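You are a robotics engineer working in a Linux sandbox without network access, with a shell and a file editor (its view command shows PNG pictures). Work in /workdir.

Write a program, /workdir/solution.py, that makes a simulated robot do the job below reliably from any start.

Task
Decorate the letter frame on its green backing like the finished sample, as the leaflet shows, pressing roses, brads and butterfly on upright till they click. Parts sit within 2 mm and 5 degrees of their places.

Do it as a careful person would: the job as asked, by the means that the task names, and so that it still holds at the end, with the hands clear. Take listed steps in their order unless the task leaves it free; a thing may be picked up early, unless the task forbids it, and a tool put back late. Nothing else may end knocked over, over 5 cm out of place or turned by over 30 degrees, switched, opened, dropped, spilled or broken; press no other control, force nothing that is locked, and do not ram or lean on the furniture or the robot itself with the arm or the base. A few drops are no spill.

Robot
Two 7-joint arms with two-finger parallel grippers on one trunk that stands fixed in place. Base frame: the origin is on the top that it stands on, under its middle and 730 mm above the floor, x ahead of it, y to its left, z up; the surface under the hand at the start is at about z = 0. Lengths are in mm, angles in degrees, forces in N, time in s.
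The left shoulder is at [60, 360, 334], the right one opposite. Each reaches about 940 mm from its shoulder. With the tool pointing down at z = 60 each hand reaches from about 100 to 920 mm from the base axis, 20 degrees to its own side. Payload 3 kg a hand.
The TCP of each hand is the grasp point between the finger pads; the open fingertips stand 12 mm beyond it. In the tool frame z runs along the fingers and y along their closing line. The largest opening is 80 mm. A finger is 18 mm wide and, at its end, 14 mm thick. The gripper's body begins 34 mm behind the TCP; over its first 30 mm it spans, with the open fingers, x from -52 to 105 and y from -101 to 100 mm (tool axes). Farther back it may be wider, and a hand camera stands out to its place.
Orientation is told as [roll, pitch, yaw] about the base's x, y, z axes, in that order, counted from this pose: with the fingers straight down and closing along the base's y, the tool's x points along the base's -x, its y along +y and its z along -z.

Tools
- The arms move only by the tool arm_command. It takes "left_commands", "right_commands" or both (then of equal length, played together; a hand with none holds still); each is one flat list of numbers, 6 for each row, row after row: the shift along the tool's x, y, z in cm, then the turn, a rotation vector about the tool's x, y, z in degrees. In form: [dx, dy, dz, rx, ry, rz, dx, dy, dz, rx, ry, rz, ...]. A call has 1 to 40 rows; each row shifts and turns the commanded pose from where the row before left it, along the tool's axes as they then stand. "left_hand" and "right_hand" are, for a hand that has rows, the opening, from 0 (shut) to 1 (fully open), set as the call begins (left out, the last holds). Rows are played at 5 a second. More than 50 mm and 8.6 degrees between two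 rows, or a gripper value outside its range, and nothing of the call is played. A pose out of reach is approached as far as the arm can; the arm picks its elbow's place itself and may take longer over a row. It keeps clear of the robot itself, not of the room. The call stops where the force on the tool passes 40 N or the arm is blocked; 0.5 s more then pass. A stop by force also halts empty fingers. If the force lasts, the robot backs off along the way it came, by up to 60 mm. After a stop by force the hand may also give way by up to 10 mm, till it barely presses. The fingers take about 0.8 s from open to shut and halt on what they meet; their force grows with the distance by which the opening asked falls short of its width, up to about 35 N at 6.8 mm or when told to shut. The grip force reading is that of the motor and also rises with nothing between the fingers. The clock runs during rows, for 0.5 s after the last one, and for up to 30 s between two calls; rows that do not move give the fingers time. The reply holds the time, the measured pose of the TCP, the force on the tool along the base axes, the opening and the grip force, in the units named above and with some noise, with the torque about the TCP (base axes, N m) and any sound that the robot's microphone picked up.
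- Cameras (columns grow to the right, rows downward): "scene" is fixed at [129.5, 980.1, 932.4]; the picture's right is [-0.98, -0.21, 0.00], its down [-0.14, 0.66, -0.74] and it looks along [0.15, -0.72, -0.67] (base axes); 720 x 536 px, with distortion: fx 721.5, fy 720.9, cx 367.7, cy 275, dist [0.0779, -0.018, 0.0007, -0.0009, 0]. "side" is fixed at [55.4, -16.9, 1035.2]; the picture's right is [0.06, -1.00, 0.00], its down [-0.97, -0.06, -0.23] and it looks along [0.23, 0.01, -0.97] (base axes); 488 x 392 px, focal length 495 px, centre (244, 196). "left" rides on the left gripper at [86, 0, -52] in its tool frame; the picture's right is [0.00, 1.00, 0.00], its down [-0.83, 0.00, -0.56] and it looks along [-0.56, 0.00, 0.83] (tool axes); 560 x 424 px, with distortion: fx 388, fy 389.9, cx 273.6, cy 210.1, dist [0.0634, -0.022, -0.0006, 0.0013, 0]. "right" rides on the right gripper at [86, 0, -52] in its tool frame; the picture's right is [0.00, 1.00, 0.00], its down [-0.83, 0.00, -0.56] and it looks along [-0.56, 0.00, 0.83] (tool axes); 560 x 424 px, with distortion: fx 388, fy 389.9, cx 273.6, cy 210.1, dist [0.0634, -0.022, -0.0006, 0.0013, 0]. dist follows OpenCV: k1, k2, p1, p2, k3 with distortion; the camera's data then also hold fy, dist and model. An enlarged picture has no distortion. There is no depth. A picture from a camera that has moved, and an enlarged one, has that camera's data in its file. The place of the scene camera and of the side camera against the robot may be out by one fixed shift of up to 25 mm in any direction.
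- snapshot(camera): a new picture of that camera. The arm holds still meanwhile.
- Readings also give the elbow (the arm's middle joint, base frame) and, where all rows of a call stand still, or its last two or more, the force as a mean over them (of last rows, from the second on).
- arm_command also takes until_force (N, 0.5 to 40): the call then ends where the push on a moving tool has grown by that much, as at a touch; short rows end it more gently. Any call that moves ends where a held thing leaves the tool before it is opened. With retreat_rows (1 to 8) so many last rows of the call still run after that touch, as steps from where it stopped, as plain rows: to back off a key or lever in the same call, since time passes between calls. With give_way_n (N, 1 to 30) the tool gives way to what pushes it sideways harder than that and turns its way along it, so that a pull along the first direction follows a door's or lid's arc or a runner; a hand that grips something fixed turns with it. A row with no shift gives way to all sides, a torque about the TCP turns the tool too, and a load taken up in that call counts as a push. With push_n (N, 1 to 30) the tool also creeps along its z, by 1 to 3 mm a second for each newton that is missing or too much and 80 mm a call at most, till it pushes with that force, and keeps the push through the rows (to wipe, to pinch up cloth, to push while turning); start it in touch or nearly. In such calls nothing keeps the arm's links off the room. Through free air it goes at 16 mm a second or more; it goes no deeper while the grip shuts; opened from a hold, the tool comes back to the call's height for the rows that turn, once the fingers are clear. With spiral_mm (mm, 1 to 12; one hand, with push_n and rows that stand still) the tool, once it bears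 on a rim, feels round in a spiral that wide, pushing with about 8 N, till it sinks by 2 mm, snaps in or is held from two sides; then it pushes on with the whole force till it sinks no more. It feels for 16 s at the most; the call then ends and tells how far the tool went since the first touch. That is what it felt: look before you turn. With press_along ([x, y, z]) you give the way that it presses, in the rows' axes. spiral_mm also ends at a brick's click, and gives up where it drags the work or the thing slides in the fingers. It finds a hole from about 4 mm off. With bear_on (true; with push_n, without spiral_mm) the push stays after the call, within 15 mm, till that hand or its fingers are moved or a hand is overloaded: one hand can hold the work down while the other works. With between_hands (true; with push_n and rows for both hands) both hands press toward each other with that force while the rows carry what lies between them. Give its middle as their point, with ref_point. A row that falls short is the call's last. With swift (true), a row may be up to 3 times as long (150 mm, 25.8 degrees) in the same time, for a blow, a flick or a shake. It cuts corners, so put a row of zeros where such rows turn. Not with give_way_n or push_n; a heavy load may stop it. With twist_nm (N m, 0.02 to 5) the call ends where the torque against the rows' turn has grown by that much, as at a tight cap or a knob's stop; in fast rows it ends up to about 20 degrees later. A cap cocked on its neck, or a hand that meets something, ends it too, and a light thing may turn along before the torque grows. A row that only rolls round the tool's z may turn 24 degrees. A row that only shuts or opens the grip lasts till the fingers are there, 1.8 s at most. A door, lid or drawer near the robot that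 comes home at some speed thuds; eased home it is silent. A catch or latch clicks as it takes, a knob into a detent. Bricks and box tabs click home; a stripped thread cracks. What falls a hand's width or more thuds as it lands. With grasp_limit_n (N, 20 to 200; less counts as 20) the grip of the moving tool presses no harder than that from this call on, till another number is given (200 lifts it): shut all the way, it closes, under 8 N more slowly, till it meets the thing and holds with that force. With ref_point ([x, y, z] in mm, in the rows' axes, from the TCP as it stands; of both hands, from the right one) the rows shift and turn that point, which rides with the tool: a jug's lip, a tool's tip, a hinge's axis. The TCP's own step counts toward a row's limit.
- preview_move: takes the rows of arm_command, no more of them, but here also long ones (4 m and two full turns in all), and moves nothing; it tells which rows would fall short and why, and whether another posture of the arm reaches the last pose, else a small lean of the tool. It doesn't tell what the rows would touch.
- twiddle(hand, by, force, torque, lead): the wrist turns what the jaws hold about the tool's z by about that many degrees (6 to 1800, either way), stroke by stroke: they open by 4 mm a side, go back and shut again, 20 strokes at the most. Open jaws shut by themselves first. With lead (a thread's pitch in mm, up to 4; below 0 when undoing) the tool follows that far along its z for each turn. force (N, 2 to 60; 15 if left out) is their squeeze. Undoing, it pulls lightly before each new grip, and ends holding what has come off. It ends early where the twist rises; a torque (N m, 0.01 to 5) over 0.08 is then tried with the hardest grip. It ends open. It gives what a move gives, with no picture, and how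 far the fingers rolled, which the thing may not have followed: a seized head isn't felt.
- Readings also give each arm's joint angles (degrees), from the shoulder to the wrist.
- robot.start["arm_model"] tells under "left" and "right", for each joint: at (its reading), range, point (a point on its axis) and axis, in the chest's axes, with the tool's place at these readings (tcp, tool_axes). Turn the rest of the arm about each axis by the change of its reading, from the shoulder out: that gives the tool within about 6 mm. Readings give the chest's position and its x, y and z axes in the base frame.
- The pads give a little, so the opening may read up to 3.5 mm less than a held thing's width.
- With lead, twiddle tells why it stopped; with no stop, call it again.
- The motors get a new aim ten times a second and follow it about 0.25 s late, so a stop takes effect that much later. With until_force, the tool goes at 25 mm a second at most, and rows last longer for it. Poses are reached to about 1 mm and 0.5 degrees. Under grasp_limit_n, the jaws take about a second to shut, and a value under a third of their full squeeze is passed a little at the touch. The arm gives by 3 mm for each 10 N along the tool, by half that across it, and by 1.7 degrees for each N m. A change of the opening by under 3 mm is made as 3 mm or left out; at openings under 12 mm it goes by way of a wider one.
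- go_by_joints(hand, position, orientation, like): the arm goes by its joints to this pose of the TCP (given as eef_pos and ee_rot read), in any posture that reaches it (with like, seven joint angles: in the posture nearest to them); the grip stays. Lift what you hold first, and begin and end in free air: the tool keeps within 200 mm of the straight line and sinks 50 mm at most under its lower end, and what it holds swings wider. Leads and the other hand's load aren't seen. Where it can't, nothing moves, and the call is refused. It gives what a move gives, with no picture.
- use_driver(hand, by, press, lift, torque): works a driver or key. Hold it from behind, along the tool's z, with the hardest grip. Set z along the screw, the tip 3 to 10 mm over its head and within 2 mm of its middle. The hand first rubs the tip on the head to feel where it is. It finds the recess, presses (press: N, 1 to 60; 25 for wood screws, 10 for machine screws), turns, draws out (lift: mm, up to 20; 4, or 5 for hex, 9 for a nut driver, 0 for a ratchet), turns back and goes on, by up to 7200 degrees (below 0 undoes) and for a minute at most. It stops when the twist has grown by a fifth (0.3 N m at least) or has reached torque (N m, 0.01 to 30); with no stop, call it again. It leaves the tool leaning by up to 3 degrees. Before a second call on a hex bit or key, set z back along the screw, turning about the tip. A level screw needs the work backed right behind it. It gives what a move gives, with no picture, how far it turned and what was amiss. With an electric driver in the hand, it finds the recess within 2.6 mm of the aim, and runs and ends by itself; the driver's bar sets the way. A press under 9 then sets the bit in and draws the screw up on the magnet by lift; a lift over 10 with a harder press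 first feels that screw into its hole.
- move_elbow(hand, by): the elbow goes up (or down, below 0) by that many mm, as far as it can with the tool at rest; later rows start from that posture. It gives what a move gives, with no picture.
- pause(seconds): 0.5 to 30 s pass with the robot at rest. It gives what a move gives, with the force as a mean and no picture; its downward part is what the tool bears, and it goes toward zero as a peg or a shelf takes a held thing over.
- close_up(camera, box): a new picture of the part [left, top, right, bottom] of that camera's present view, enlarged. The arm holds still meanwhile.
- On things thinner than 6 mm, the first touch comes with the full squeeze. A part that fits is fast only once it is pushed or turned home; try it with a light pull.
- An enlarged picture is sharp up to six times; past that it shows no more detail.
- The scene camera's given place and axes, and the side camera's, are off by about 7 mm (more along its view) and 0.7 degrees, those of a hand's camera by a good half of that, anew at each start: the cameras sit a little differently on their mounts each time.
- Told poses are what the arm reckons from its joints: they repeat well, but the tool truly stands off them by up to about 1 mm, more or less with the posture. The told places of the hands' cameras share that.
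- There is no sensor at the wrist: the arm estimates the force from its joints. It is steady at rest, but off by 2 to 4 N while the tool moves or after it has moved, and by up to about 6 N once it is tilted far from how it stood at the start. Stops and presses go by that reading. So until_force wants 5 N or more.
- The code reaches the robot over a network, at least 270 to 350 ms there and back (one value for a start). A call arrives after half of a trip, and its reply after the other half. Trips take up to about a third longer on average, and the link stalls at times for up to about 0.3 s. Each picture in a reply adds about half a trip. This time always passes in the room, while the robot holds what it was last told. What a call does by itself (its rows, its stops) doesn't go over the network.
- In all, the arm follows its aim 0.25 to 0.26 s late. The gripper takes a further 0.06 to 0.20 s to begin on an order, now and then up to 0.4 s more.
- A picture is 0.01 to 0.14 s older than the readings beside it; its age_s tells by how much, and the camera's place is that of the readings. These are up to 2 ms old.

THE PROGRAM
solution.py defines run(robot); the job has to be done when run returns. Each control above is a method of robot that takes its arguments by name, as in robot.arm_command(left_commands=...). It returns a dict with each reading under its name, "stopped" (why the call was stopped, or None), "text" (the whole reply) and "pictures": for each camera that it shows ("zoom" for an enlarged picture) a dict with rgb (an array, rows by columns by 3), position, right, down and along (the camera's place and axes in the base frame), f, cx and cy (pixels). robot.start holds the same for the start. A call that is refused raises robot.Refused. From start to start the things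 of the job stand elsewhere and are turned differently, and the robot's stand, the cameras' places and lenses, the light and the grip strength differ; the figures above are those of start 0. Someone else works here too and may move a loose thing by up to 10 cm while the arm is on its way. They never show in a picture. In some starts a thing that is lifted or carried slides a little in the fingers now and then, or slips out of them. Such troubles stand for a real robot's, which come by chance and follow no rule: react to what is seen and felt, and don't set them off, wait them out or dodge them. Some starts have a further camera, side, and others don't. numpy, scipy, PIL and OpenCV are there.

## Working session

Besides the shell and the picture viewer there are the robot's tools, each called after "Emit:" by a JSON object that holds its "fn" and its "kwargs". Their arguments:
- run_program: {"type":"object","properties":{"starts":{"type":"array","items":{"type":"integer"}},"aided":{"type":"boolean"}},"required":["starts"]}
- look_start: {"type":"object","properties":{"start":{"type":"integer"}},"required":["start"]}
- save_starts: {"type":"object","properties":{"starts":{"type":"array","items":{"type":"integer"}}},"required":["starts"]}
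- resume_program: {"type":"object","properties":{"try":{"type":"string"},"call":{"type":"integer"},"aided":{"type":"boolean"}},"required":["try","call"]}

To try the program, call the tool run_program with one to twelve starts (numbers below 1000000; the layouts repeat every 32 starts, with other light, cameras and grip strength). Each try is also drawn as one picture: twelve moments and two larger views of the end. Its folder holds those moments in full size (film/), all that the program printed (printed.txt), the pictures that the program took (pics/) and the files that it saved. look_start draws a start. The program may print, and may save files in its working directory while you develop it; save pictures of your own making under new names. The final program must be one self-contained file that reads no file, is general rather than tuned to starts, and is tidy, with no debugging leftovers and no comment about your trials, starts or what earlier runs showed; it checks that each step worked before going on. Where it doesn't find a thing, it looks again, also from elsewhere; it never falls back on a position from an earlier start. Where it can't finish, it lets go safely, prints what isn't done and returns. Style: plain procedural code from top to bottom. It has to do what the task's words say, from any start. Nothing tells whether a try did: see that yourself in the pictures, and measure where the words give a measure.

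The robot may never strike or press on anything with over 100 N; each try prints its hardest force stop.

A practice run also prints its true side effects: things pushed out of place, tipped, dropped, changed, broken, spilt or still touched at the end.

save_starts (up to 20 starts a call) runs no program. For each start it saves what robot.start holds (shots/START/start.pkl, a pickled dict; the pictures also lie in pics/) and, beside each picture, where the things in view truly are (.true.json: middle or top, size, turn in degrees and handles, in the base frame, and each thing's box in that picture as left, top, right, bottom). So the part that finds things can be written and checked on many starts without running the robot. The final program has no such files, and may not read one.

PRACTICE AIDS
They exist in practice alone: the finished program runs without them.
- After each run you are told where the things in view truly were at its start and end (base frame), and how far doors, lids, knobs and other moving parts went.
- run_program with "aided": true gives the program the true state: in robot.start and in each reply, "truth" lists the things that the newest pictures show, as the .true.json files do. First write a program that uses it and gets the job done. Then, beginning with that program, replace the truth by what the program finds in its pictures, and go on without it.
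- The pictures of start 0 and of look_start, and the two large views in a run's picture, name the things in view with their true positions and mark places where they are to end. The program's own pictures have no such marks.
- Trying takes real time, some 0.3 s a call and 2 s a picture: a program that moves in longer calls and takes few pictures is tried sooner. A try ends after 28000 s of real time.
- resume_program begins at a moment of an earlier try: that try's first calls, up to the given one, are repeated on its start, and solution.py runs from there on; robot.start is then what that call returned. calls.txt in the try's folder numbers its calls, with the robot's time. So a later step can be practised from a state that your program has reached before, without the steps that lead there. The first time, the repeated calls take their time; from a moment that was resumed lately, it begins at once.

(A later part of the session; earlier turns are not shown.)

```bash
cd /workdir; cat dev_head.py build.py vw.py t7.py; cut -c1-220 src/40_tables.py
```

```text
import pickle,time,os,builtins,traceback
LOG=open('log.txt','a'); VF=open('views.pkl','ab'); TILES=[]; DEV=SimpleNamespace(n=0,job=None)
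np.set_printoptions(suppress=True,linewidth=200,precision=2)
def print(*a,**k): builtins.print(*a,**k,file=LOG,flush=True)
def r1(a,n=1): return str(np.round(np.asarray(a,float),n).tolist()).replace(' ','')
class Spy:
    def __init__(s,r): s.r=r; s.start=r.start; s.n=0; s.Refused=r.Refused
    def __getattr__(s,k):
        def f(**a):
            s.n+=1
            try: r=getattr(s.r,k)(**a)
            except s.Refused as e: print('REFUSED',k,e,{q:v for q,v in a.items() if 'commands' not in q}); raise
            if k in('snapshot','close_up','preview_move'): return r
            h=a.get('hand') or ('left' if 'left_commands' in a else 'right')
            extra=[l for l in r['text'].split('\n') if not l.startswith(('t:','left_','right_','chest','left joints allow','right joints allow'))]
            opts={k:round(v,2) if isinstance(v,float) else v for k,v in a.items() if k not in('hand','position','orientation','like') and 'commands' not in k}
            print(f"  [{s.n}] t{r.get('t')} {k[:3]} {h[0]} {r.get(h+'_eef_pos')} {r.get(h+'_ee_rot')} F{r.get(h+'_wrist_force')} o{r.get(h+'_opening')}/{r.get(h+'_finger_force')}".replace(', ',','),r1(r.get(h+'_joint angles'),0).replace('.0','') if k[0]=='g' else '',opts or '',*extra,'STOP' if r['stopped'] else '')
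            return r
        return f
def hook(name,after=None,before=None):
    f=globals()[name]
    def g(*a,**k):
        b=before(*a,**k) if before else None
        r=f(*a,**k)
        if after: after(r,b,*a,**k)
        return r
    globals()[name]=g
def tile(v,kind,p,R,text,size=200):
    px,n,d=expected_edges(v,SHAPES[kind],p,R); c=(px.min(0)+px.max(0))/2; k=size/(np.ptp(px,axis=0).max()*1.3+6)
    if kind in('frame','backing'): c,k=np.array([280,210]),size/560
    im=cv2.warpAffine(np.ascontiguousarray(v.rgb[...,::-1]),np.array([[k,0,size/2-c[0]*k],[0,k,size/2-c[1]*k]]),(size,size),flags=cv2.INTER_CUBIC)
    im=np.uint8(np.clip(255*(im/max(np.percentile(im,98),1))**.85,0,255))
    for q,r in zip((px-c)*k+size/2,d): cv2.circle(im,tuple(np.round(np.clip(q,-999,999)*8).astype(int).tolist()),4,(255,255,0) if r else (255,0,0),-1,cv2.LINE_AA,3)
    cv2.putText(im,f'{v.n} {text}',(2,12),0,.42,(0,0,0),3); cv2.putText(im,f'{v.n} {text}',(2,12),0,.42,(255,255,255))
    os.makedirs('tiles',exist_ok=True); cv2.imwrite(f'tiles/{v.n:03d}_{text.split()[0]}.png',im)
def desc(p): return f'{p.kind} {r1(p.p)} yaw {heading(p.R[:,0]):.1f} tilt {tilt_of(p.R):.1f}'
def a_job(job,b,robot): job.robot=Spy(robot); DEV.job=job
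def a_photo(v,b,job,hand,*a):
    DEV.n+=1; v.n=DEV.n; DEV.view=v
    pickle.dump(dict({k:x for k,x in vars(v).items() if k not in('tones','slopes','hidden','directions','rgb')},png=cv2.imencode('.png',v.rgb)[1],hand=hand,fix=job.fix[hand],call=job.robot.n),VF); VF.flush()
def a_ident(r,b,v,kinds,point,reach):
    print('ident',v.n,len(kinds),r1(point,0),r and f'{desc(r)} m{r.merit:.0f} s{r.share:.2f} o{r.off:.2f}')
    if r: tile(v,r.kind,r.p,r.R,'id '+r.kind)
def a_measure(r,b,views,part):
    print('measure',[v.n for v in views],desc(part),f's{r:.2f} moved',r1(part.p-b[0],2),r1(twist_of(part.R@b[1].T)))
    for v in views: tile(v,part.kind,part.p,part.R,'ms '+part.kind)
def a_hold(r,b,job,*a):
    h=job.held.hold; m=SHAPES[job.held.kind].middle
    print('hold',DEV.view.n,job.held.kind,'shift',r1(h[0]+h[1]@m-b[0]-b[1]@m,2),'turn',r1(twist_of(h[1]@b[1].T)),f's{r[2]:.2f}','at',r1(h[0]),'axis',r1(h[1][:,2],3)); tile(DEV.view,job.held.kind,job.held.p,job.held.R,'hold')
def base_of(job,seat): return job.backing if seat.base=='backing' else job.seats[0].part
def a_base(r,b,job,seat,views,*a):
    q=base_of(job,seat); print('base',[v.n for v in views],q.kind,r1(q.p,2),round(heading(q.R[:,0]),2),'moved',r1(q.p-b,2)); tile(views[-1],q.kind,q.p,q.R,'base')
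def a_plan(p,b,job,part,seat,*a): print('plan',part.kind,p.hand,r1(p.p),'yaw',round(heading(-p.R[:,0])),'lean',round(np.degrees(np.arctan2(p.R[2,0],-p.R[2,2]))),'w',round(p.width,1),'cost',round(p.cost,1),'direct' if p.turns is not None else 'STAGE')
def a_fill(r,b,job,seat):
    e=getattr(seat,'error',None); print('SEAT',seat.kind,seat.place,'t',job.now['t'],'call',job.robot.n,'OK' if seat.part else 'MISSING',e and (r1(e[0],2),r1(e[1]),round(e[2],2)))
hook('new_job',a_job); hook('photograph',a_photo); hook('identify',a_ident)
hook('measure',a_measure,lambda v,p:(p.p,p.R)); hook('sense_hold',a_hold,lambda job,*a:job.held.hold)
hook('locate_base',a_base,lambda job,seat,*a:base_of(job,seat).p); hook('best_plan',a_plan); hook('fill',a_fill)
hook('calibrate_hand',lambda r,b,job,h:print('CAL',h,job.fix[h],job.bias[h],job.cast[h],job.backing.p))
hook('sweep',lambda r,b,job,h:print('LOOSE',len(job.loose),[(p.kind,r1(p.p,0),round(tilt_of(p.R)),round(p.merit)) for p in job.loose]))
_run=run
def run(robot):
    try: _run(robot)
    except BaseException: print(traceback.format_exc()); builtins.print(traceback.format_exc()[-600:])
def a_recover(job):
    DEV.setbacks=getattr(DEV,'setbacks',0)+1
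    if DEV.setbacks>DEV.most: raise KeyboardInterrupt('too many setbacks')
DEV.most=5
hook('recover',None,a_recover)
import glob,sys
def source(skip=()):
    return '\n\n'.join(open(f).read().rstrip()+'\n' for f in sorted(glob.glob('/workdir/src/*.py')) if not any(k in f for k in skip))
def load():
    import types; m=types.ModuleType('sol'); exec(compile(source(),'sol','exec'),m.__dict__); return m
if __name__=='__main__':
    s=source()
    for f in sys.argv[1:]: s+='\n\n'+open(f).read()
    open('/workdir/solution.py','w').write(s)
import build,pickle,cv2,glob,numpy as np,sys
from montage import montage
S=build.load(); globals().update({k:v for k,v in S.__dict__.items() if not k.startswith('__')})
np.set_printoptions(suppress=True,linewidth=170,precision=2)
_C={}
def rundir(r): return sorted(glob.glob(f'/workdir/runs/*{r}'))[-1]
def raws(r):
    if r not in _C:
        f=open(rundir(r)+'/views.pkl','rb'); L={}
        while True:
            try: d=pickle.load(f); L[d['n']]=d
            except EOFError: break
        _C[r]=L
    return _C[r]
def V(r,n):
    d=raws(r)[n]; A=CAMERA_AXES@d['tool'][1].T
    v=view_of(dict(rgb=cv2.imdecode(d['png'],1),f=d['f'],cx=d['centre'][0],cy=d['centre'][1],right=A[0],down=A[1],along=A[2]),d['fix'],d['cast'],d['tool'][0],d['opening']); v.n=n; v.hand=d['hand']; return v
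def pic(v,parts=(),text=None):
    im=np.ascontiguousarray(v.rgb[...,::-1]).copy()
    for g in parts:
        px,n,d=expected_edges(v,SHAPES[g.kind],g.p,g.R)
        for q,r in zip(px,d): cv2.circle(im,tuple(np.round(np.clip(q,-999,999)*8).astype(int).tolist()),7,(255,255,0) if r else (255,0,0),-1,cv2.LINE_AA,3)
    cv2.putText(im,str(v.n if text is None else text),(4,20),0,.7,(255,255,255),2); return im
def desc(p): return f'{p.kind} {p.p.round(1)} yaw {heading(p.R[:,0]):.1f} tilt {tilt_of(p.R):.1f}'+(f' m{p.merit:.0f} s{p.share:.2f} o{p.off:.2f}' if hasattr(p,'share') else '')
def P(kind,p,yaw=0,R=None): return SimpleNamespace(kind=kind,p=np.array(p,float),R=turn(2,yaw) if R is None else R)
if __name__=='__main__':
    r=sys.argv[1]; ns=[int(a) for a in sys.argv[2:]]
    cv2.imwrite('v/a.png',montage([pic(V(r,n)) for n in ns],min(3,len(ns)),1 if len(ns)<3 else .75))
from inst import *
import json,time,sys
YB=json.load(open('yb.json'))
def lean_of(R): return np.degrees(np.arctan2(R[2,0],-R[2,2]))
def mkjob(s):
    job=SimpleNamespace(backing=SimpleNamespace(kind='backing',p=np.array([350.,YB[s],14]),R=turn(2,-90)),fixed_cameras=[],load={h:NO_LOAD for h in HANDS},calibrated=list(HANDS),hand='left',failures=[],loose=[],
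      seats=[SimpleNamespace(kind=k,base=b,place=np.array(p,float),rise=r,part=None,detours=0) for k,b,p,r in DESIGN],now={h+'_joint angles':REST for h in HANDS})
    for t in json.load(open(f'shots/{s}/pics/000_scene.true.json'))['things']:
        if t['name'] not in KIND: continue
        p,R=origin(t); k=KIND[t['name']]
        if t['tilt']>13 and KINDS[k].waist:
            R=turn(2,np.random.uniform(0,360))@turn(0,t['tilt']); c=np.array(t['centre'],float); p=resting(SH[k],R,grounded(job,c))
        elif t['tilt']>0: p[2]=level_at(job,p[None],8)[0]
        job.loose.append(SimpleNamespace(kind=k,p=p,R=R,merit=50,tilt=t['tilt']))
    return job
if __name__=='__main__':
  np.random.seed(0); T=[]
  for s in range(int(sys.argv[1]),int(sys.argv[2])):
    job=mkjob(s)
    for seat in job.seats:
        c=[p for p in job.loose if p.kind==seat.kind]
        if c:
            part=c[0]; r=min(norm(part.p[:2]-[60,y]) for y in (356.4,-356.4)); t=time.time()
            try:
                pl=best_plan(job,part,seat); T.append(time.time()-t)
                if pl.cost>14 and not 35<pl.cost<50: print(s,part.kind,part.p.round().tolist(),'r',round(r),'tilt',part.tilt,pl.hand[0],'cost',round(pl.cost),'lean',round(lean_of(pl.R)),'direct' if pl.turns is not None else 'stage')
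                if pl.turns is None: T.append(-1)
            except Setback as e: print(s,part.kind,part.p.round(),'r',round(r),'FAIL')
            forget(job,part)
        p,R=seat_pose(job,seat); seat.part=SimpleNamespace(kind=seat.kind,p=p,R=R)
  T=np.array(T); print('staged',(T<0).sum(),'time',T[T>0].mean(),T.max())
# ---------------------------------------------------------------- the parts' forms, in mm: u to the right, v up, then height

FRAME_HOLES = [(-36, 91), (26, -95)]
CURLED_PATH = [(4, 7.1, 2.5), (8.7, 9.9, 3.2), (10.3, 15.4, 3.9), (7.1, 21.7, 4.5), (0.9, 23.2, 4.7), (-6.2, 19.6, 5),
               (-9, 9.6, 5.4), (-7, -2.4, 5.4), (-1.3, -13.4, 5.5), (6.5, -20.6, 5.5), (16.4, -24.9, 3.1)]
LONG_PATH = [(-15.9, 21.9, 3), (-11.8, 26.5, 3.9), (-6.3, 28.9, 4.6), (2.4, 25.7, 5.3), (8.1, 15.4, 5.8), (8.9, 3, 6),
             (6.4, -11, 5.9), (-1.4, -23.5, 5.7), (-9.1, -28.9, 4.6), (-17, -31.9, 2.8)]
LETTER_HALF = [(10.8, 51.6), (29.8, -37.6), (33.7, -37.6), (34, -45.5), (8.1, -45.6), (8, -37.7), (12.4, -37.8),
               (9.2, -20.7)]
LETTER_EYE = [(0, 29.4), (6.9, -8)]
WINGS = [
         (3.4, 2.2, 6.1, 8.1, 12.8, 14.7, 20.2, 17.3, 25.8, 15.3, 26.9, 11.6, 23.2, 4.1, 15.9, -0.2, 7.9, -0.8, 4.2, 0.2),
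         (3.3, -3.1, 5.1, -9, 9.2, -14.6, 14, -16, 18.9, -13.2, 20.2, -8.8, 18.8, -4.5, 12.9, -2.7, 7.4, -1.5, 4.3, -2)]
LEAF = [(8.3, 3.1, 5.5), (10, 6.7, 6.5), (15.1, 9.3, 8.2), (19.8, 8.2, 8.2), (24, 4.5, 6.7), (26.8, 0.3, 5.6)]

# Five points on the rim of each petal.
TEAL_PETALS = [
    (-10.4, 4.4, 12.2, -10.5, 8, 12.9, -7, 11.3, 12.6, -3, 12.4, 11.6, -0.1, 11.5, 10),
    (-0.1, 11.7, 11.5, 2.4, 12.4, 11.8, 8.1, 10.6, 10.9, 11.6, 6.4, 9.1, 11.3, 3, 9.3),
    (11.6, 2.8, 10.5, 13.2, -0.2, 11.9, 12.7, -5.9, 11.2, 9.7, -9.6, 12.1, 5.2, -8.8, 10.3),
    (5.1, -9.3, 13.5, 2.5, -13.3, 12.8, -2.5, -14.8, 11.9, -7.9, -13.7, 10.9, -9.8, -8.3, 10),
    (-6.6, -8.1, 11.1, -10.6, -7.6, 10.8, -13.5, -3, 11.1, -13.1, 2.1, 11.5, -10.8, 5.1, 10.1),
    (-6.3, 5.5, 11.9, -3.4, 8.4, 13.7, 0.6, 9.9, 15, 3.7, 10, 14.6, 6.7, 7.4, 13.7),
    (6.1, 7.8, 13.2, 8, 4.8, 15.3, 9.9, 0, 15.4, 9.5, -2.5, 14.1, 6, -5.6, 11.3),
    (6.5, -6.2, 13.6, 4.1, -8.9, 15.9, -0.9, -11, 16, -3.8, -9.6, 15.7, -6.6, -6.2, 13.3),
    (-6.3, -7.3, 14.3, -9.7, -3.6, 14.8, -11.7, 0.9, 14.2, -10.1, 3.7, 13.3, -7.4, 5.6, 10.1),
    (-7.2, 0.4, 13.6, -5.7, 4, 16.6, -2.4, 5.2, 18.2, 1.3, 6.5, 17.2, 3.7, 4.7, 14.4),
    (4.5, 7.4, 13.3, 6.3, 3.9, 15.3, 6.8, 0.8, 16.9, 5.3, -3.8, 16.7, 2.2, -6, 15.6),
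    (4, -7.8, 15.6, -1.2, -6.3, 17.2, -4.9, -4.4, 17.6, -6, -1.6, 16.4, -5.4, 2.5, 14.8)]
PINK_PETALS = [
    (-11.9, 8.2, 10.9, -12.2, 11.6, 11.7, -9.5, 17.1, 11.7, -6.4, 18.3, 11.2, -1.7, 15.3, 10.6),
    (-2.1, 15, 10.6, 0.9, 16.6, 11.9, 4.4, 17.2, 12.2, 6.9, 15.8, 10.6, 8.2, 13.7, 8.2),
    (11.3, 13.9, 10.4, 13.2, 11.2, 11.5, 18.8, 7.5, 11.3, 16.8, 3.2, 9.8, 12.7, 0.5, 7.5),
    (13.8, -0.8, 12, 17.1, -3.3, 12.5, 18.4, -6.7, 12.1, 15.9, -11.4, 11.2, 9.6, -12.9, 11.3),
    (9.3, -11.1, 13.3, 9.1, -14.5, 13.8, 5.8, -16.7, 11.8, 2.1, -16.3, 11.4, -0.3, -14.2, 10),
    (-6.5, -13.4, 11.2, -10.5, -13.4, 11.9, -13.2, -11, 11.5, -14, -5.1, 10.1, -12.7, -2.3, 7.7),
    (-13.4, -2.1, 10.6, -17.2, -0.5, 11.3, -19.6, 2.6, 12.4, -16.2, 7.8, 10.8, -11.3, 9.8, 9.1),
    (-8.2, 11.8, 13.5, -4, 14.1, 15.9, 3.4, 15, 16.4, 9.7, 12, 14.8, 12.3, 5.8, 12.8),
    (12.2, 2.9, 15.4, 13.2, -1.4, 15.4, 11.2, -7, 15.7, 8.8, -10.2, 14.2, 5.5, -10.3, 13.4),
    (5.1, -6.9, 13.8, 3.7, -12, 16, -1.2, -13.6, 17.6, -6.7, -11.5, 16.5, -9.4, -6.8, 14.8),
    (-8.8, -5.1, 13.1, -12.5, -2.4, 15.3, -13.7, 2.5, 17.3, -11.2, 7.1, 16, -7.3, 11.4, 13.9),
    (-9.7, 7.6, 16.9, -3.7, 8.1, 18.6, 2.7, 7.7, 18.7, 6.4, 4.5, 18.2, 8.2, 0, 17.2),
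    (8.4, 2.4, 14.2, 8.2, -1.4, 17.4, 5.8, -3.7, 19.4, 1.1, -4.2, 19.5, -2.2, -7.5, 17.4),
    (0.2, -9.1, 16.5, -3.1, -6, 19.2, -5.2, -2.5, 20, -5.5, 1.6, 20.4, -3.8, 5.1, 19.3)]
CREAM_PETALS = [
    (-13.9, 7.5, 13.9, -15.4, 13.8, 12.9, -12, 21.4, 12.1, -7.7, 20.9, 10.7, -3.5, 19.1, 9.5),
    (-6.3, 15.1, 11.4, -3.7, 18.4, 14.4, -1.5, 20.5, 15.3, 3.8, 18.5, 12.9, 8.5, 16, 9.2),
    (8.5, 13.9, 11.6, 13.2, 15.2, 13.7, 18.2, 11.4, 12.7, 20.1, 7, 10.8, 16.7, 3, 8.8),
    (17.3, 3, 14.7, 20.7, -0.6, 13.3, 20.8, -6.2, 13.2, 16.8, -9.5, 13.1, 12.5, -9.8, 10.4),
    (12.6, -10, 10.9, 12.1, -14.1, 12.7, 5, -20.3, 13.4, 1.7, -18.6, 11.4, -2.1, -15.1, 9.2),
    (-1.6, -15, 12.6, -4.9, -18.8, 12.6, -10.5, -18.3, 12.2, -15, -14.3, 13.4, -14.8, -9.5, 11.7),
    (-13.9, -9.1, 13.3, -18.8, -8.2, 12.8, -20.9, -1.5, 10.9, -19, 2.2, 10.2, -13.3, 4.2, 8.9),
    (-13.8, 5.8, 13.9, -10.8, 10.5, 14.4, -6.5, 13.4, 14.7, -1.7, 15.4, 13.8, 2.5, 13.6, 11.7),
    (4.4, 14.7, 18.5, 8.4, 12.9, 18.1, 12.9, 7.4, 17.2, 15.7, 0.6, 15.3, 13.5, -4.5, 12.3),
    (12.4, -5.2, 14.5, 10.9, -9.9, 17.2, 7.6, -12.9, 18.6, 3.2, -13.7, 17.6, -1.2, -14, 15.5),
    (-4.4, -12.5, 13.3, -10.9, -11.8, 14.8, -13.5, -6.6, 16.6, -14, -0.6, 16.5, -12.9, 2.8, 13.3),
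    (-11.3, 4.5, 20.2, -6.6, 6.5, 21.2, -2, 5.8, 22.9, 2.2, 6.5, 23.1, 7.9, 3.1, 22.2),
    (8.7, 8.8, 19.6, 7.9, 2.6, 20.6, 7.5, -2.3, 20.5, 4, -7.8, 19.5, -0.3, -9.6, 17.1),
    (-0.1, -13.2, 18.5, -3.9, -9.2, 19.2, -6.9, -4.3, 20.2, -7.7, 0.4, 22, -6, 5.9, 23.2)]
```

```bash
cd /workdir; ls runs; grep -n "SEAT" runs/014_start38/log.txt; awk '/SEAT letter/,0' runs/014_start38/log.txt | cut -c1-210 | head -120
```

```text
003_start0
004_start0
005_start0
006_start11
006_start13
006_start20
007_start11
008_start0
009_start34
009_start45
010_start11
011_start14
012_start39
012_start52
012_start56
012_start60
013_start38
013_start42
014_start38
014_start42
104:SEAT frame [0. 0. 0.] t 165.9 call 112 OK ('[0.32,0.06,0.04]', '[0.0,0.1,0.1]', np.float64(0.88))
139:SEAT curled swirl [-65.  70.   8.] t 211.6 call 144 OK ('[-0.17,-0.28,0.35]', '[-0.5,-1.1,-0.5]', np.float64(0.85))
174:SEAT long swirl [ 65. -60.   8.] t 257.6 call 176 OK ('[0.33,0.5,-0.0]', '[0.6,0.1,0.1]', np.float64(0.82))
233:SEAT letter [0. 0. 0.] t 334.6 call 228 OK ('[0.1,0.18,0.72]', '[0.1,0.1,-0.1]', np.float64(0.77))
361:SEAT butterfly [ 0. 81.  8.] t 509.8 call 340 OK ('[0.76,-0.07,-0.36]', '[2.4,1.2,0.4]', np.float64(0.77))
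417:SEAT collar [60. 40.  8.] t 580.2 call 390 OK ('[0.03,-1.14,0.72]', '[0.1,-0.4,-1.2]', np.float64(0.85))
SEAT letter [0. 0. 0.] t 334.6 call 228 OK ('[0.1,0.18,0.72]', '[0.1,0.1,-0.1]', np.float64(0.77))
plan butterfly left [186.5,254.8,24.0] yaw -10 lean 53 w 26.5 cost 19.0 STAGE
  [229] t337.9 go_ l [346.1,113.1,98.5] [-23.7,14.5,-98.3] F[0.4,-0.6,-0.9] o51.2/0.0 [25,12,15,141,-2,55,-53]  
  [230] t340.2 go_ l [261.8,246.7,115.8] [-2.5,52.7,-9.7] F[1.9,3.4,-3.0] o51.2/0.1 [24,7,-3,152,12,74,3]  
  [231] t341.2 arm l [261.9,246.7,115.9] [-2.6,52.7,-10.0] F[1.9,3.2,-3.0] o51.2/0.1   
ident 80 1 [182.0,254.0,6.0] butterfly [181.5,253.6,5.5] yaw 171.2 tilt 2.3 m88 s0.70 o0.10
plan butterfly left [185.9,254.8,23.4] yaw -12 lean 53 w 26.5 cost 14.9 STAGE
  [233] t343.6 arm l [205.8,253.7,63.5] [-3.4,53.2,-11.7] F[1.1,2.4,-0.7] o37.3/0.1  {'left_hand': 0.44} 
measure [80, 81] butterfly [180.6,253.2,3.1] yaw 171.7 tilt 4.6 s0.79 moved [-0.87,-0.47,-2.4] [-2.0,2.4,0.5]
plan butterfly left [183.5,255.3,21.3] yaw -13 lean 46 w 26.5 cost 15.8 STAGE
  [235] t345.6 arm l [202.0,256.1,62.9] [-6.2,46.1,-12.8] F[0.8,1.8,-0.2] o37.3/0.2  {'left_hand': 0.44} 
  [236] t348.4 arm l [183.7,255.8,20.7] [-6.1,46.2,-12.8] F[3.0,4.7,0.3] o37.3/0.0  {'until_force': 8.0} 
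  [237] t351.3 arm l [183.8,255.1,21.6] [-6.4,46.3,-13.0] F[1.9,3.2,4.4] o27.4/20.0  {'grasp_limit_n': 25.0, 'left_hand': 0.0} 
hold 82 butterfly shift [-1.01,-0.51,-1.2] turn [-0.9,-3.1,-0.6] s0.77 at [-12.9,-1.5,13.5] axis [0.747,-0.018,-0.664]
  [239] t353.2 arm l [184.0,255.1,46.2] [-6.2,46.3,-12.9] F[0.7,2.6,-1.5] o27.4/20.4   
  [240] t354.8 arm l [240.8,253.3,130.7] [-6.2,46.3,-12.9] F[0.8,3.0,-1.0] o27.4/20.1   
  [241] t357.0 go_ l [309.7,158.8,120.6] [0.1,48.3,-29.6] F[1.6,2.3,-1.2] o27.4/20.3 [8,16,28,137,-1,77,9]  
  [242] t358.0 arm l [309.9,159.0,121.0] [0.2,48.3,-29.6] F[1.9,1.8,-0.8] o27.4/19.9   
  [243] t359.6 arm l [246.6,195.7,70.2] [0.2,48.2,-29.6] F[1.8,3.1,-1.0] o27.4/20.0   
  [244] t362.1 arm l [246.5,195.6,25.5] [0.1,48.3,-30.0] F[0.1,2.4,-1.1] o27.4/20.4  {'until_force': 8.0} 
  [245] t363.8 arm l [246.4,195.7,25.1] [0.1,48.3,-30.1] F[-0.3,2.6,-1.6] o33.3/0.0  {'left_hand': 0.42} 
  [246] t364.9 arm l [251.1,193.0,38.6] [0.1,48.3,-30.1] F[0.6,3.4,-0.7] o33.3/0.1   
  [247] t366.2 arm l [262.0,186.1,66.1] [0.1,48.3,-30.0] F[-0.4,2.7,-1.8] o33.3/0.2   
  [248] t367.6 arm l [303.6,162.5,130.0] [0.1,48.3,-30.1] F[0.9,3.9,-3.1] o33.3/0.0   
plan butterfly left [246.6,194.7,25.4] yaw -29 lean 45 w 26.5 cost 24.5 STAGE
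  [249] t368.9 go_ l [306.3,157.1,123.8] [1.7,45.0,-28.9] F[0.9,3.9,-0.2] o33.3/0.0 [9,13,28,140,-1,74,10]  
  [250] t369.9 arm l [306.4,157.3,124.0] [1.7,45.0,-28.9] F[0.9,3.9,-0.1] o33.3/0.1   
ident 83 1 [244.0,195.0,6.0] butterfly [243.8,197.5,5.7] yaw 150.8 tilt 1.2 m95 s0.80 o0.19
ident 83 11 [244.0,195.0,6.0] butterfly [243.8,197.5,5.7] yaw 150.8 tilt 1.2 m95 s0.80 o0.19
plan butterfly left [246.6,197.6,24.0] yaw -30 lean 46 w 26.5 cost 20.3 STAGE
  [252] t374.0 arm l [262.0,190.2,64.9] [-1.5,45.5,-30.3] F[1.2,3.3,1.0] o36.3/0.2  {'left_hand': 0.44} 
measure [83, 84] butterfly [244.3,197.5,4.2] yaw 150.8 tilt 1.6 s0.80 moved [0.46,0.03,-1.49] [1.3,-2.5,-0.0]
plan butterfly left [246.3,197.2,22.6] yaw -28 lean 44 w 26.5 cost 20.3 STAGE
  [254] t376.1 arm l [260.0,188.0,64.0] [1.8,44.3,-27.9] F[1.2,5.1,0.2] o36.3/0.0  {'left_hand': 0.44} 
  [255] t378.9 arm l [246.1,197.1,22.3] [1.8,44.3,-28.0] F[1.9,2.7,1.9] o36.3/0.1  {'until_force': 8.0} 
  [256] t381.9 arm l [246.2,196.7,23.8] [2.0,44.2,-27.9] F[0.1,2.8,8.2] o23.4/20.5  {'grasp_limit_n': 25.0, 'left_hand': 0.0} 
hold 85 butterfly shift [-0.79,1.27,-0.72] turn [0.3,-4.3,-2.1] s0.81 at [-13.4,0.3,14.5] axis [0.759,-0.021,-0.651]
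  [258] t383.8 arm l [245.6,196.8,48.2] [2.0,44.1,-27.8] F[0.5,4.1,0.6] o23.4/19.7   
  [259] t385.4 arm l [291.4,169.4,131.0] [2.0,44.1,-27.8] F[0.0,2.4,-1.6] o23.4/20.3   
  [260] t387.1 go_ l [380.9,165.4,121.0] [0.1,49.4,0.3] F[-1.3,1.9,-0.8] o23.4/20.0 [11,20,12,128,14,78,15]  
  [261] t388.1 arm l [380.5,165.2,121.1] [0.1,49.3,0.1] F[-1.3,1.9,-0.6] o23.4/19.9   
  [262] t389.7 arm l [306.5,164.9,70.5] [0.1,49.3,0.1] F[0.3,3.6,-1.0] o23.4/20.6   
  [263] t392.3 arm l [306.2,165.2,25.2] [0.1,49.4,0.1] F[-0.2,1.1,0.6] o23.4/19.9  {'until_force': 8.0} 
  [264] t393.9 arm l [306.2,165.2,25.2] [0.1,49.3,0.2] F[-0.2,1.1,0.7] o29.4/0.2  {'left_hand': 0.37} 
  [265] t395.2 arm l [311.7,165.4,38.1] [0.1,49.3,0.2] F[-1.0,0.8,-2.0] o29.4/0.0   
  [266] t396.4 arm l [324.7,165.3,65.9] [0.1,49.3,0.2] F[0.4,2.4,-2.5] o29.4/0.1   
  [267] t397.8 arm l [374.1,165.9,129.6] [0.1,49.3,0.2] F[-2.5,2.5,-1.3] o29.4/0.1   
plan butterfly left [306.0,166.3,24.1] yaw 3 lean 45 w 26.5 cost 30.2 STAGE
  [268] t399.2 go_ l [376.4,166.8,122.2] [1.7,44.9,2.9] F[0.2,3.8,0.1] o29.4/0.0 [20,16,3,132,16,74,15]  
  [269] t400.2 arm l [376.4,166.8,122.3] [1.7,44.9,2.8] F[0.4,3.5,0.2] o29.4/0.0   
ident 86 1 [304.0,165.0,6.0] butterfly [302.3,165.8,5.5] yaw -179.8 tilt 2.8 m106 s0.81 o0.15
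plan butterfly left [304.0,166.1,23.9] yaw 3 lean 44 w 26.5 cost 26.3 STAGE
  [271] t402.6 arm l [320.4,164.8,65.0] [3.4,43.8,2.5] F[2.5,2.5,0.9] o35.6/0.1  {'left_hand': 0.44} 
measure [86, 87] butterfly [302.4,165.2,4.1] yaw -179.4 tilt 1.1 s0.82 moved [0.13,-0.56,-1.35] [-2.4,0.1,0.3]
plan butterfly left [304.1,166.3,22.5] yaw 1 lean 44 w 26.5 cost 26.2 STAGE
  [273] t404.6 arm l [320.8,166.8,63.9] [0.2,43.8,0.8] F[1.7,1.8,1.0] o35.6/0.1  {'left_hand': 0.44} 
  [274] t407.2 arm l [305.2,166.1,22.0] [0.2,43.9,0.8] F[0.1,1.7,1.2] o35.6/0.2  {'until_force': 8.0} 
  [275] t410.1 arm l [304.3,166.2,22.9] [0.1,43.9,0.7] F[-0.2,2.9,3.7] o27.1/22.8  {'grasp_limit_n': 25.0, 'left_hand': 0.0} 
hold 88 butterfly shift [-0.87,-0.28,-0.83] turn [-0.8,-5.0,-2.3] s0.82 at [-13.0,-1.1,13.7] axis [0.766,-0.04,-0.642]
  [277] t411.9 arm l [304.4,166.4,47.6] [0.2,43.8,0.8] F[-0.1,2.3,-3.0] o27.1/23.0   
  [278] t413.5 arm l [357.7,167.1,130.6] [0.2,43.9,0.8] F[-0.3,1.5,-1.3] o27.1/23.0   
  [279] t415.4 go_ l [416.0,142.5,119.6] [0.0,49.8,-30.1] F[-0.5,3.5,1.1] o26.7/21.8 [24,28,7,115,-2,87,3]  
  [280] t416.4 arm l [416.0,142.6,119.7] [0.0,49.7,-30.0] F[-0.4,3.6,1.1] o26.7/22.2   
  [281] t418.0 arm l [351.7,180.3,70.1] [0.0,49.9,-29.9] F[1.1,3.4,-0.5] o26.7/22.0   
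  [282] t420.6 arm l [352.0,179.7,25.3] [0.0,49.9,-29.9] F[0.0,4.1,2.3] o26.7/22.3  {'until_force': 8.0} 
  [283] t422.2 arm l [352.0,179.7,25.4] [0.0,49.9,-30.0] F[0.0,4.1,2.5] o33.7/0.2  {'left_hand': 0.42} 
  [284] t423.4 arm l [357.4,177.2,39.1] [0.0,49.8,-30.0] F[0.1,3.0,-0.6] o33.7/0.1   
  [285] t424.6 arm l [368.0,170.4,66.6] [0.0,49.8,-30.0] F[0.5,1.4,-2.3] o33.7/0.0   
  [286] t426.0 arm l [411.1,145.6,130.0] [0.0,49.8,-30.0] F[2.8,2.3,-1.7] o33.7/0.1   
plan butterfly left [351.6,179.1,25.0] yaw -27 lean 45 w 26.5 cost 36.2 STAGE
  [287] t427.5 go_ l [411.5,141.6,123.8] [3.4,44.7,-26.5] F[1.2,2.4,1.2] o33.7/0.1 [14,25,18,120,-6,82,9]  
  [288] t428.5 arm l [411.5,141.5,123.7] [3.3,44.7,-26.5] F[1.1,2.5,1.4] o33.7/0.0   
ident 89 1 [349.0,180.0,6.0] butterfly [348.2,181.7,5.5] yaw 150.6 tilt 2.2 m116 s0.84 o0.14
plan butterfly left [350.3,180.9,23.8] yaw -27 lean 45 w 26.5 cost 32.2 STAGE
  [290] t430.9 arm l [365.0,171.6,65.6] [3.4,45.1,-26.9] F[0.6,2.3,-0.5] o36.6/0.0  {'left_hand': 0.44} 
measure [89, 90] butterfly [348.7,181.6,4.8] yaw 150.5 tilt 3.3 s0.82 moved [0.54,-0.1,-0.65] [-0.8,-2.1,-0.1]
plan butterfly left [350.1,181.1,23.3] yaw -27 lean 43 w 26.5 cost 32.2 STAGE
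  [292] t432.9 arm l [364.1,171.6,65.1] [3.4,43.1,-26.9] F[1.0,3.2,-3.2] o36.6/0.1  {'left_hand': 0.44} 
  [293] t435.5 arm l [349.6,181.3,22.7] [3.4,43.2,-26.9] F[1.4,2.2,0.3] o36.6/0.0  {'until_force': 8.0} 
  [294] t438.5 arm l [349.9,180.9,24.1] [3.6,42.7,-26.8] F[1.1,2.9,1.6] o23.4/20.4  {'grasp_limit_n': 25.0, 'left_hand': 0.0} 
hold 91 butterfly shift [-0.52,1.31,-0.36] turn [0.9,-7.2,-1.8] s0.81 at [-13.2,0.3,14.2] axis [0.788,-0.012,-0.615]
  [296] t440.4 arm l [349.4,181.4,49.6] [3.6,42.7,-26.7] F[0.0,2.4,-1.4] o23.4/20.5   
  [297] t442.0 arm l [393.4,152.5,131.5] [3.6,42.7,-26.8] F[2.5,3.6,-0.7] o23.4/21.2   
  [298] t444.1 go_ l [433.4,81.8,118.8] [0.1,51.8,-59.9] F[1.7,2.4,0.4] o23.4/20.4 [22,37,23,104,-23,95,-3]  
  [299] t445.1 arm l [433.2,82.3,118.7] [0.0,51.8,-59.8] F[2.2,2.5,0.4] o23.4/20.8   
  [300] t446.8 arm l [395.5,146.7,70.1] [0.1,52.0,-59.8] F[1.8,5.1,-1.5] o23.4/21.0   
  [301] t449.4 arm l [396.1,147.6,25.3] [0.1,52.0,-59.9] F[0.5,4.1,0.4] o23.4/20.4  {'until_force': 8.0} 
  [302] t450.9 arm l [396.1,147.7,25.3] [0.0,52.0,-59.9] F[0.5,4.1,0.5] o29.4/0.1  {'left_hand': 0.37} 
  [303] t452.1 arm l [398.7,142.2,38.7] [0.0,52.0,-59.9] F[0.4,4.3,-0.3] o29.4/0.0   
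  [304] t453.5 arm l [405.5,130.6,65.5] [0.0,52.0,-59.9] F[0.0,4.4,-1.4] o29.4/0.0   
  [305] t455.1 arm l [431.4,86.7,129.0] [0.0,52.0,-59.9] F[0.1,3.7,-1.1] o29.4/0.0   
plan butterfly left [395.6,150.9,21.8] yaw 122 lean 0 w 26.5 cost 37.3 direct
  [306] t457.8 go_ l [439.2,134.6,135.9] [-31.7,24.9,-126.2] F[0.4,1.2,-1.4] o29.4/0.1 [36,19,3,124,-21,74,-67]  
  [307] t460.4 go_ l [428.6,170.4,153.5] [-22.1,-2.9,-177.8] F[1.5,2.0,0.5] o29.4/0.0 [51,3,-18,143,-20,51,-131]  
  [308] t462.9 go_ l [378.4,175.4,151.6] [-0.8,0.1,121.8] F[0.8,1.5,0.8] o29.4/0.1 [66,-12,-39,162,-18,28,-195]  
  [309] t463.9 arm l [378.5,175.4,151.6] [-0.8,0.1,121.9] F[0.8,1.4,0.8] o29.4/0.1   
ident 92 1 [395.0,150.0,6.0] butterfly [393.0,151.7,5.6] yaw 120.0 tilt 2.8 m110 s0.77 o0.06
plan butterfly left [393.7,153.0,21.1] yaw 120 lean 3 w 26.5 cost 34.2 direct
  [311] t467.6 arm l [393.7,154.1,65.7] [0.6,2.5,120.1] F[2.3,1.8,-0.2] o35.6/0.0  {'left_hand': 0.44} 
measure [92, 93] butterfly [392.4,152.5,4.3] yaw 119.9 tilt 1.0 s0.77 moved [-0.54,0.76,-1.24] [2.1,1.6,-0.1]
plan butterfly left [393.6,153.2,19.8] yaw 120 lean 0 w 26.5 cost 34.0 direct
  [313] t469.6 arm l [394.0,154.0,64.2] [1.1,0.3,120.1] F[1.8,1.5,0.0] o35.6/0.1  {'left_hand': 0.44} 
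  [314] t472.4 arm l [393.6,153.4,19.4] [1.1,0.3,120.1] F[0.7,0.6,2.7] o35.6/0.1  {'until_force': 8.0} 
  [315] t475.2 arm l [393.6,153.5,19.4] [1.0,0.3,120.1] F[0.8,0.6,2.8] o26.1/20.3  {'grasp_limit_n': 25.0, 'left_hand': 0.0} 
hold 94 butterfly shift [-1.21,-0.1,-0.72] turn [1.3,0.3,-0.1] s0.75 at [-1.0,0.8,14.5] axis [-0.002,0.024,-1.0]
  [317] t477.1 arm l [393.6,153.6,44.2] [1.1,0.3,120.2] F[-0.4,1.1,-2.0] o26.1/20.8   
  [318] t478.6 arm l [385.2,171.8,144.9] [1.1,0.3,120.1] F[0.8,1.6,0.1] o26.1/20.8   
  [319] t481.2 go_ l [497.4,73.5,287.1] [0.5,19.5,-159.6] F[0.3,3.9,0.4] o26.1/20.4 [75,-7,-38,135,-30,43,-102]  
  [320] t483.9 go_ l [426.4,-134.1,165.8] [1.7,0.0,-89.9] F[-1.0,1.1,1.3] o26.1/20.9 [50,23,4,113,-4,43,-33]  
  [321] t484.9 arm l [426.5,-133.9,166.0] [1.7,0.1,-89.9] F[-1.0,1.0,1.3] o26.1/20.8   
base [95] frame [349.99,-105.0,13.98] -89.73 moved [0.02,0.35,0.27]
  [323] t487.2 arm l [429.5,-103.3,81.1] [1.6,-0.3,-89.5] F[-0.1,2.7,-0.3] o26.1/20.3   
base [95, 96] frame [350.0,-105.03,13.75] -89.75 moved [0.01,-0.03,-0.23]
hold 97 butterfly shift [0.17,-0.08,-0.41] turn [-0.4,-0.5,0.1] s0.80 at [-0.8,0.8,14.1] axis [0.007,0.017,-1.0]
  [326] t490.8 arm l [429.7,-103.9,44.0] [1.2,0.3,-89.5] F[-0.7,3.6,0.4] o26.1/20.9  {'until_force': 12} 
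  [327] t492.0 arm l [430.1,-103.8,45.0] [0.8,0.9,-89.5] F[-0.6,4.4,0.1] o26.1/20.7   
  [328] t493.1 arm l [429.7,-104.6,44.9] [1.2,0.3,-89.5] F[0.3,3.8,-0.9] o26.1/20.7   
  [329] t494.4 arm l [430.1,-103.7,44.9] [1.2,0.3,-89.5] F[-0.6,3.1,0.0] o26.1/20.9   
  [330] t495.6 arm l [429.9,-104.0,44.8] [0.7,0.4,-89.5] F[-0.6,3.1,-0.1] o26.1/20.5   
  [331] t497.2 arm l [430.7,-104.6,36.7] [0.9,0.3,-89.4] F[-0.8,1.5,5.3] o26.1/21.1  {'until_force': 8.0} 
```

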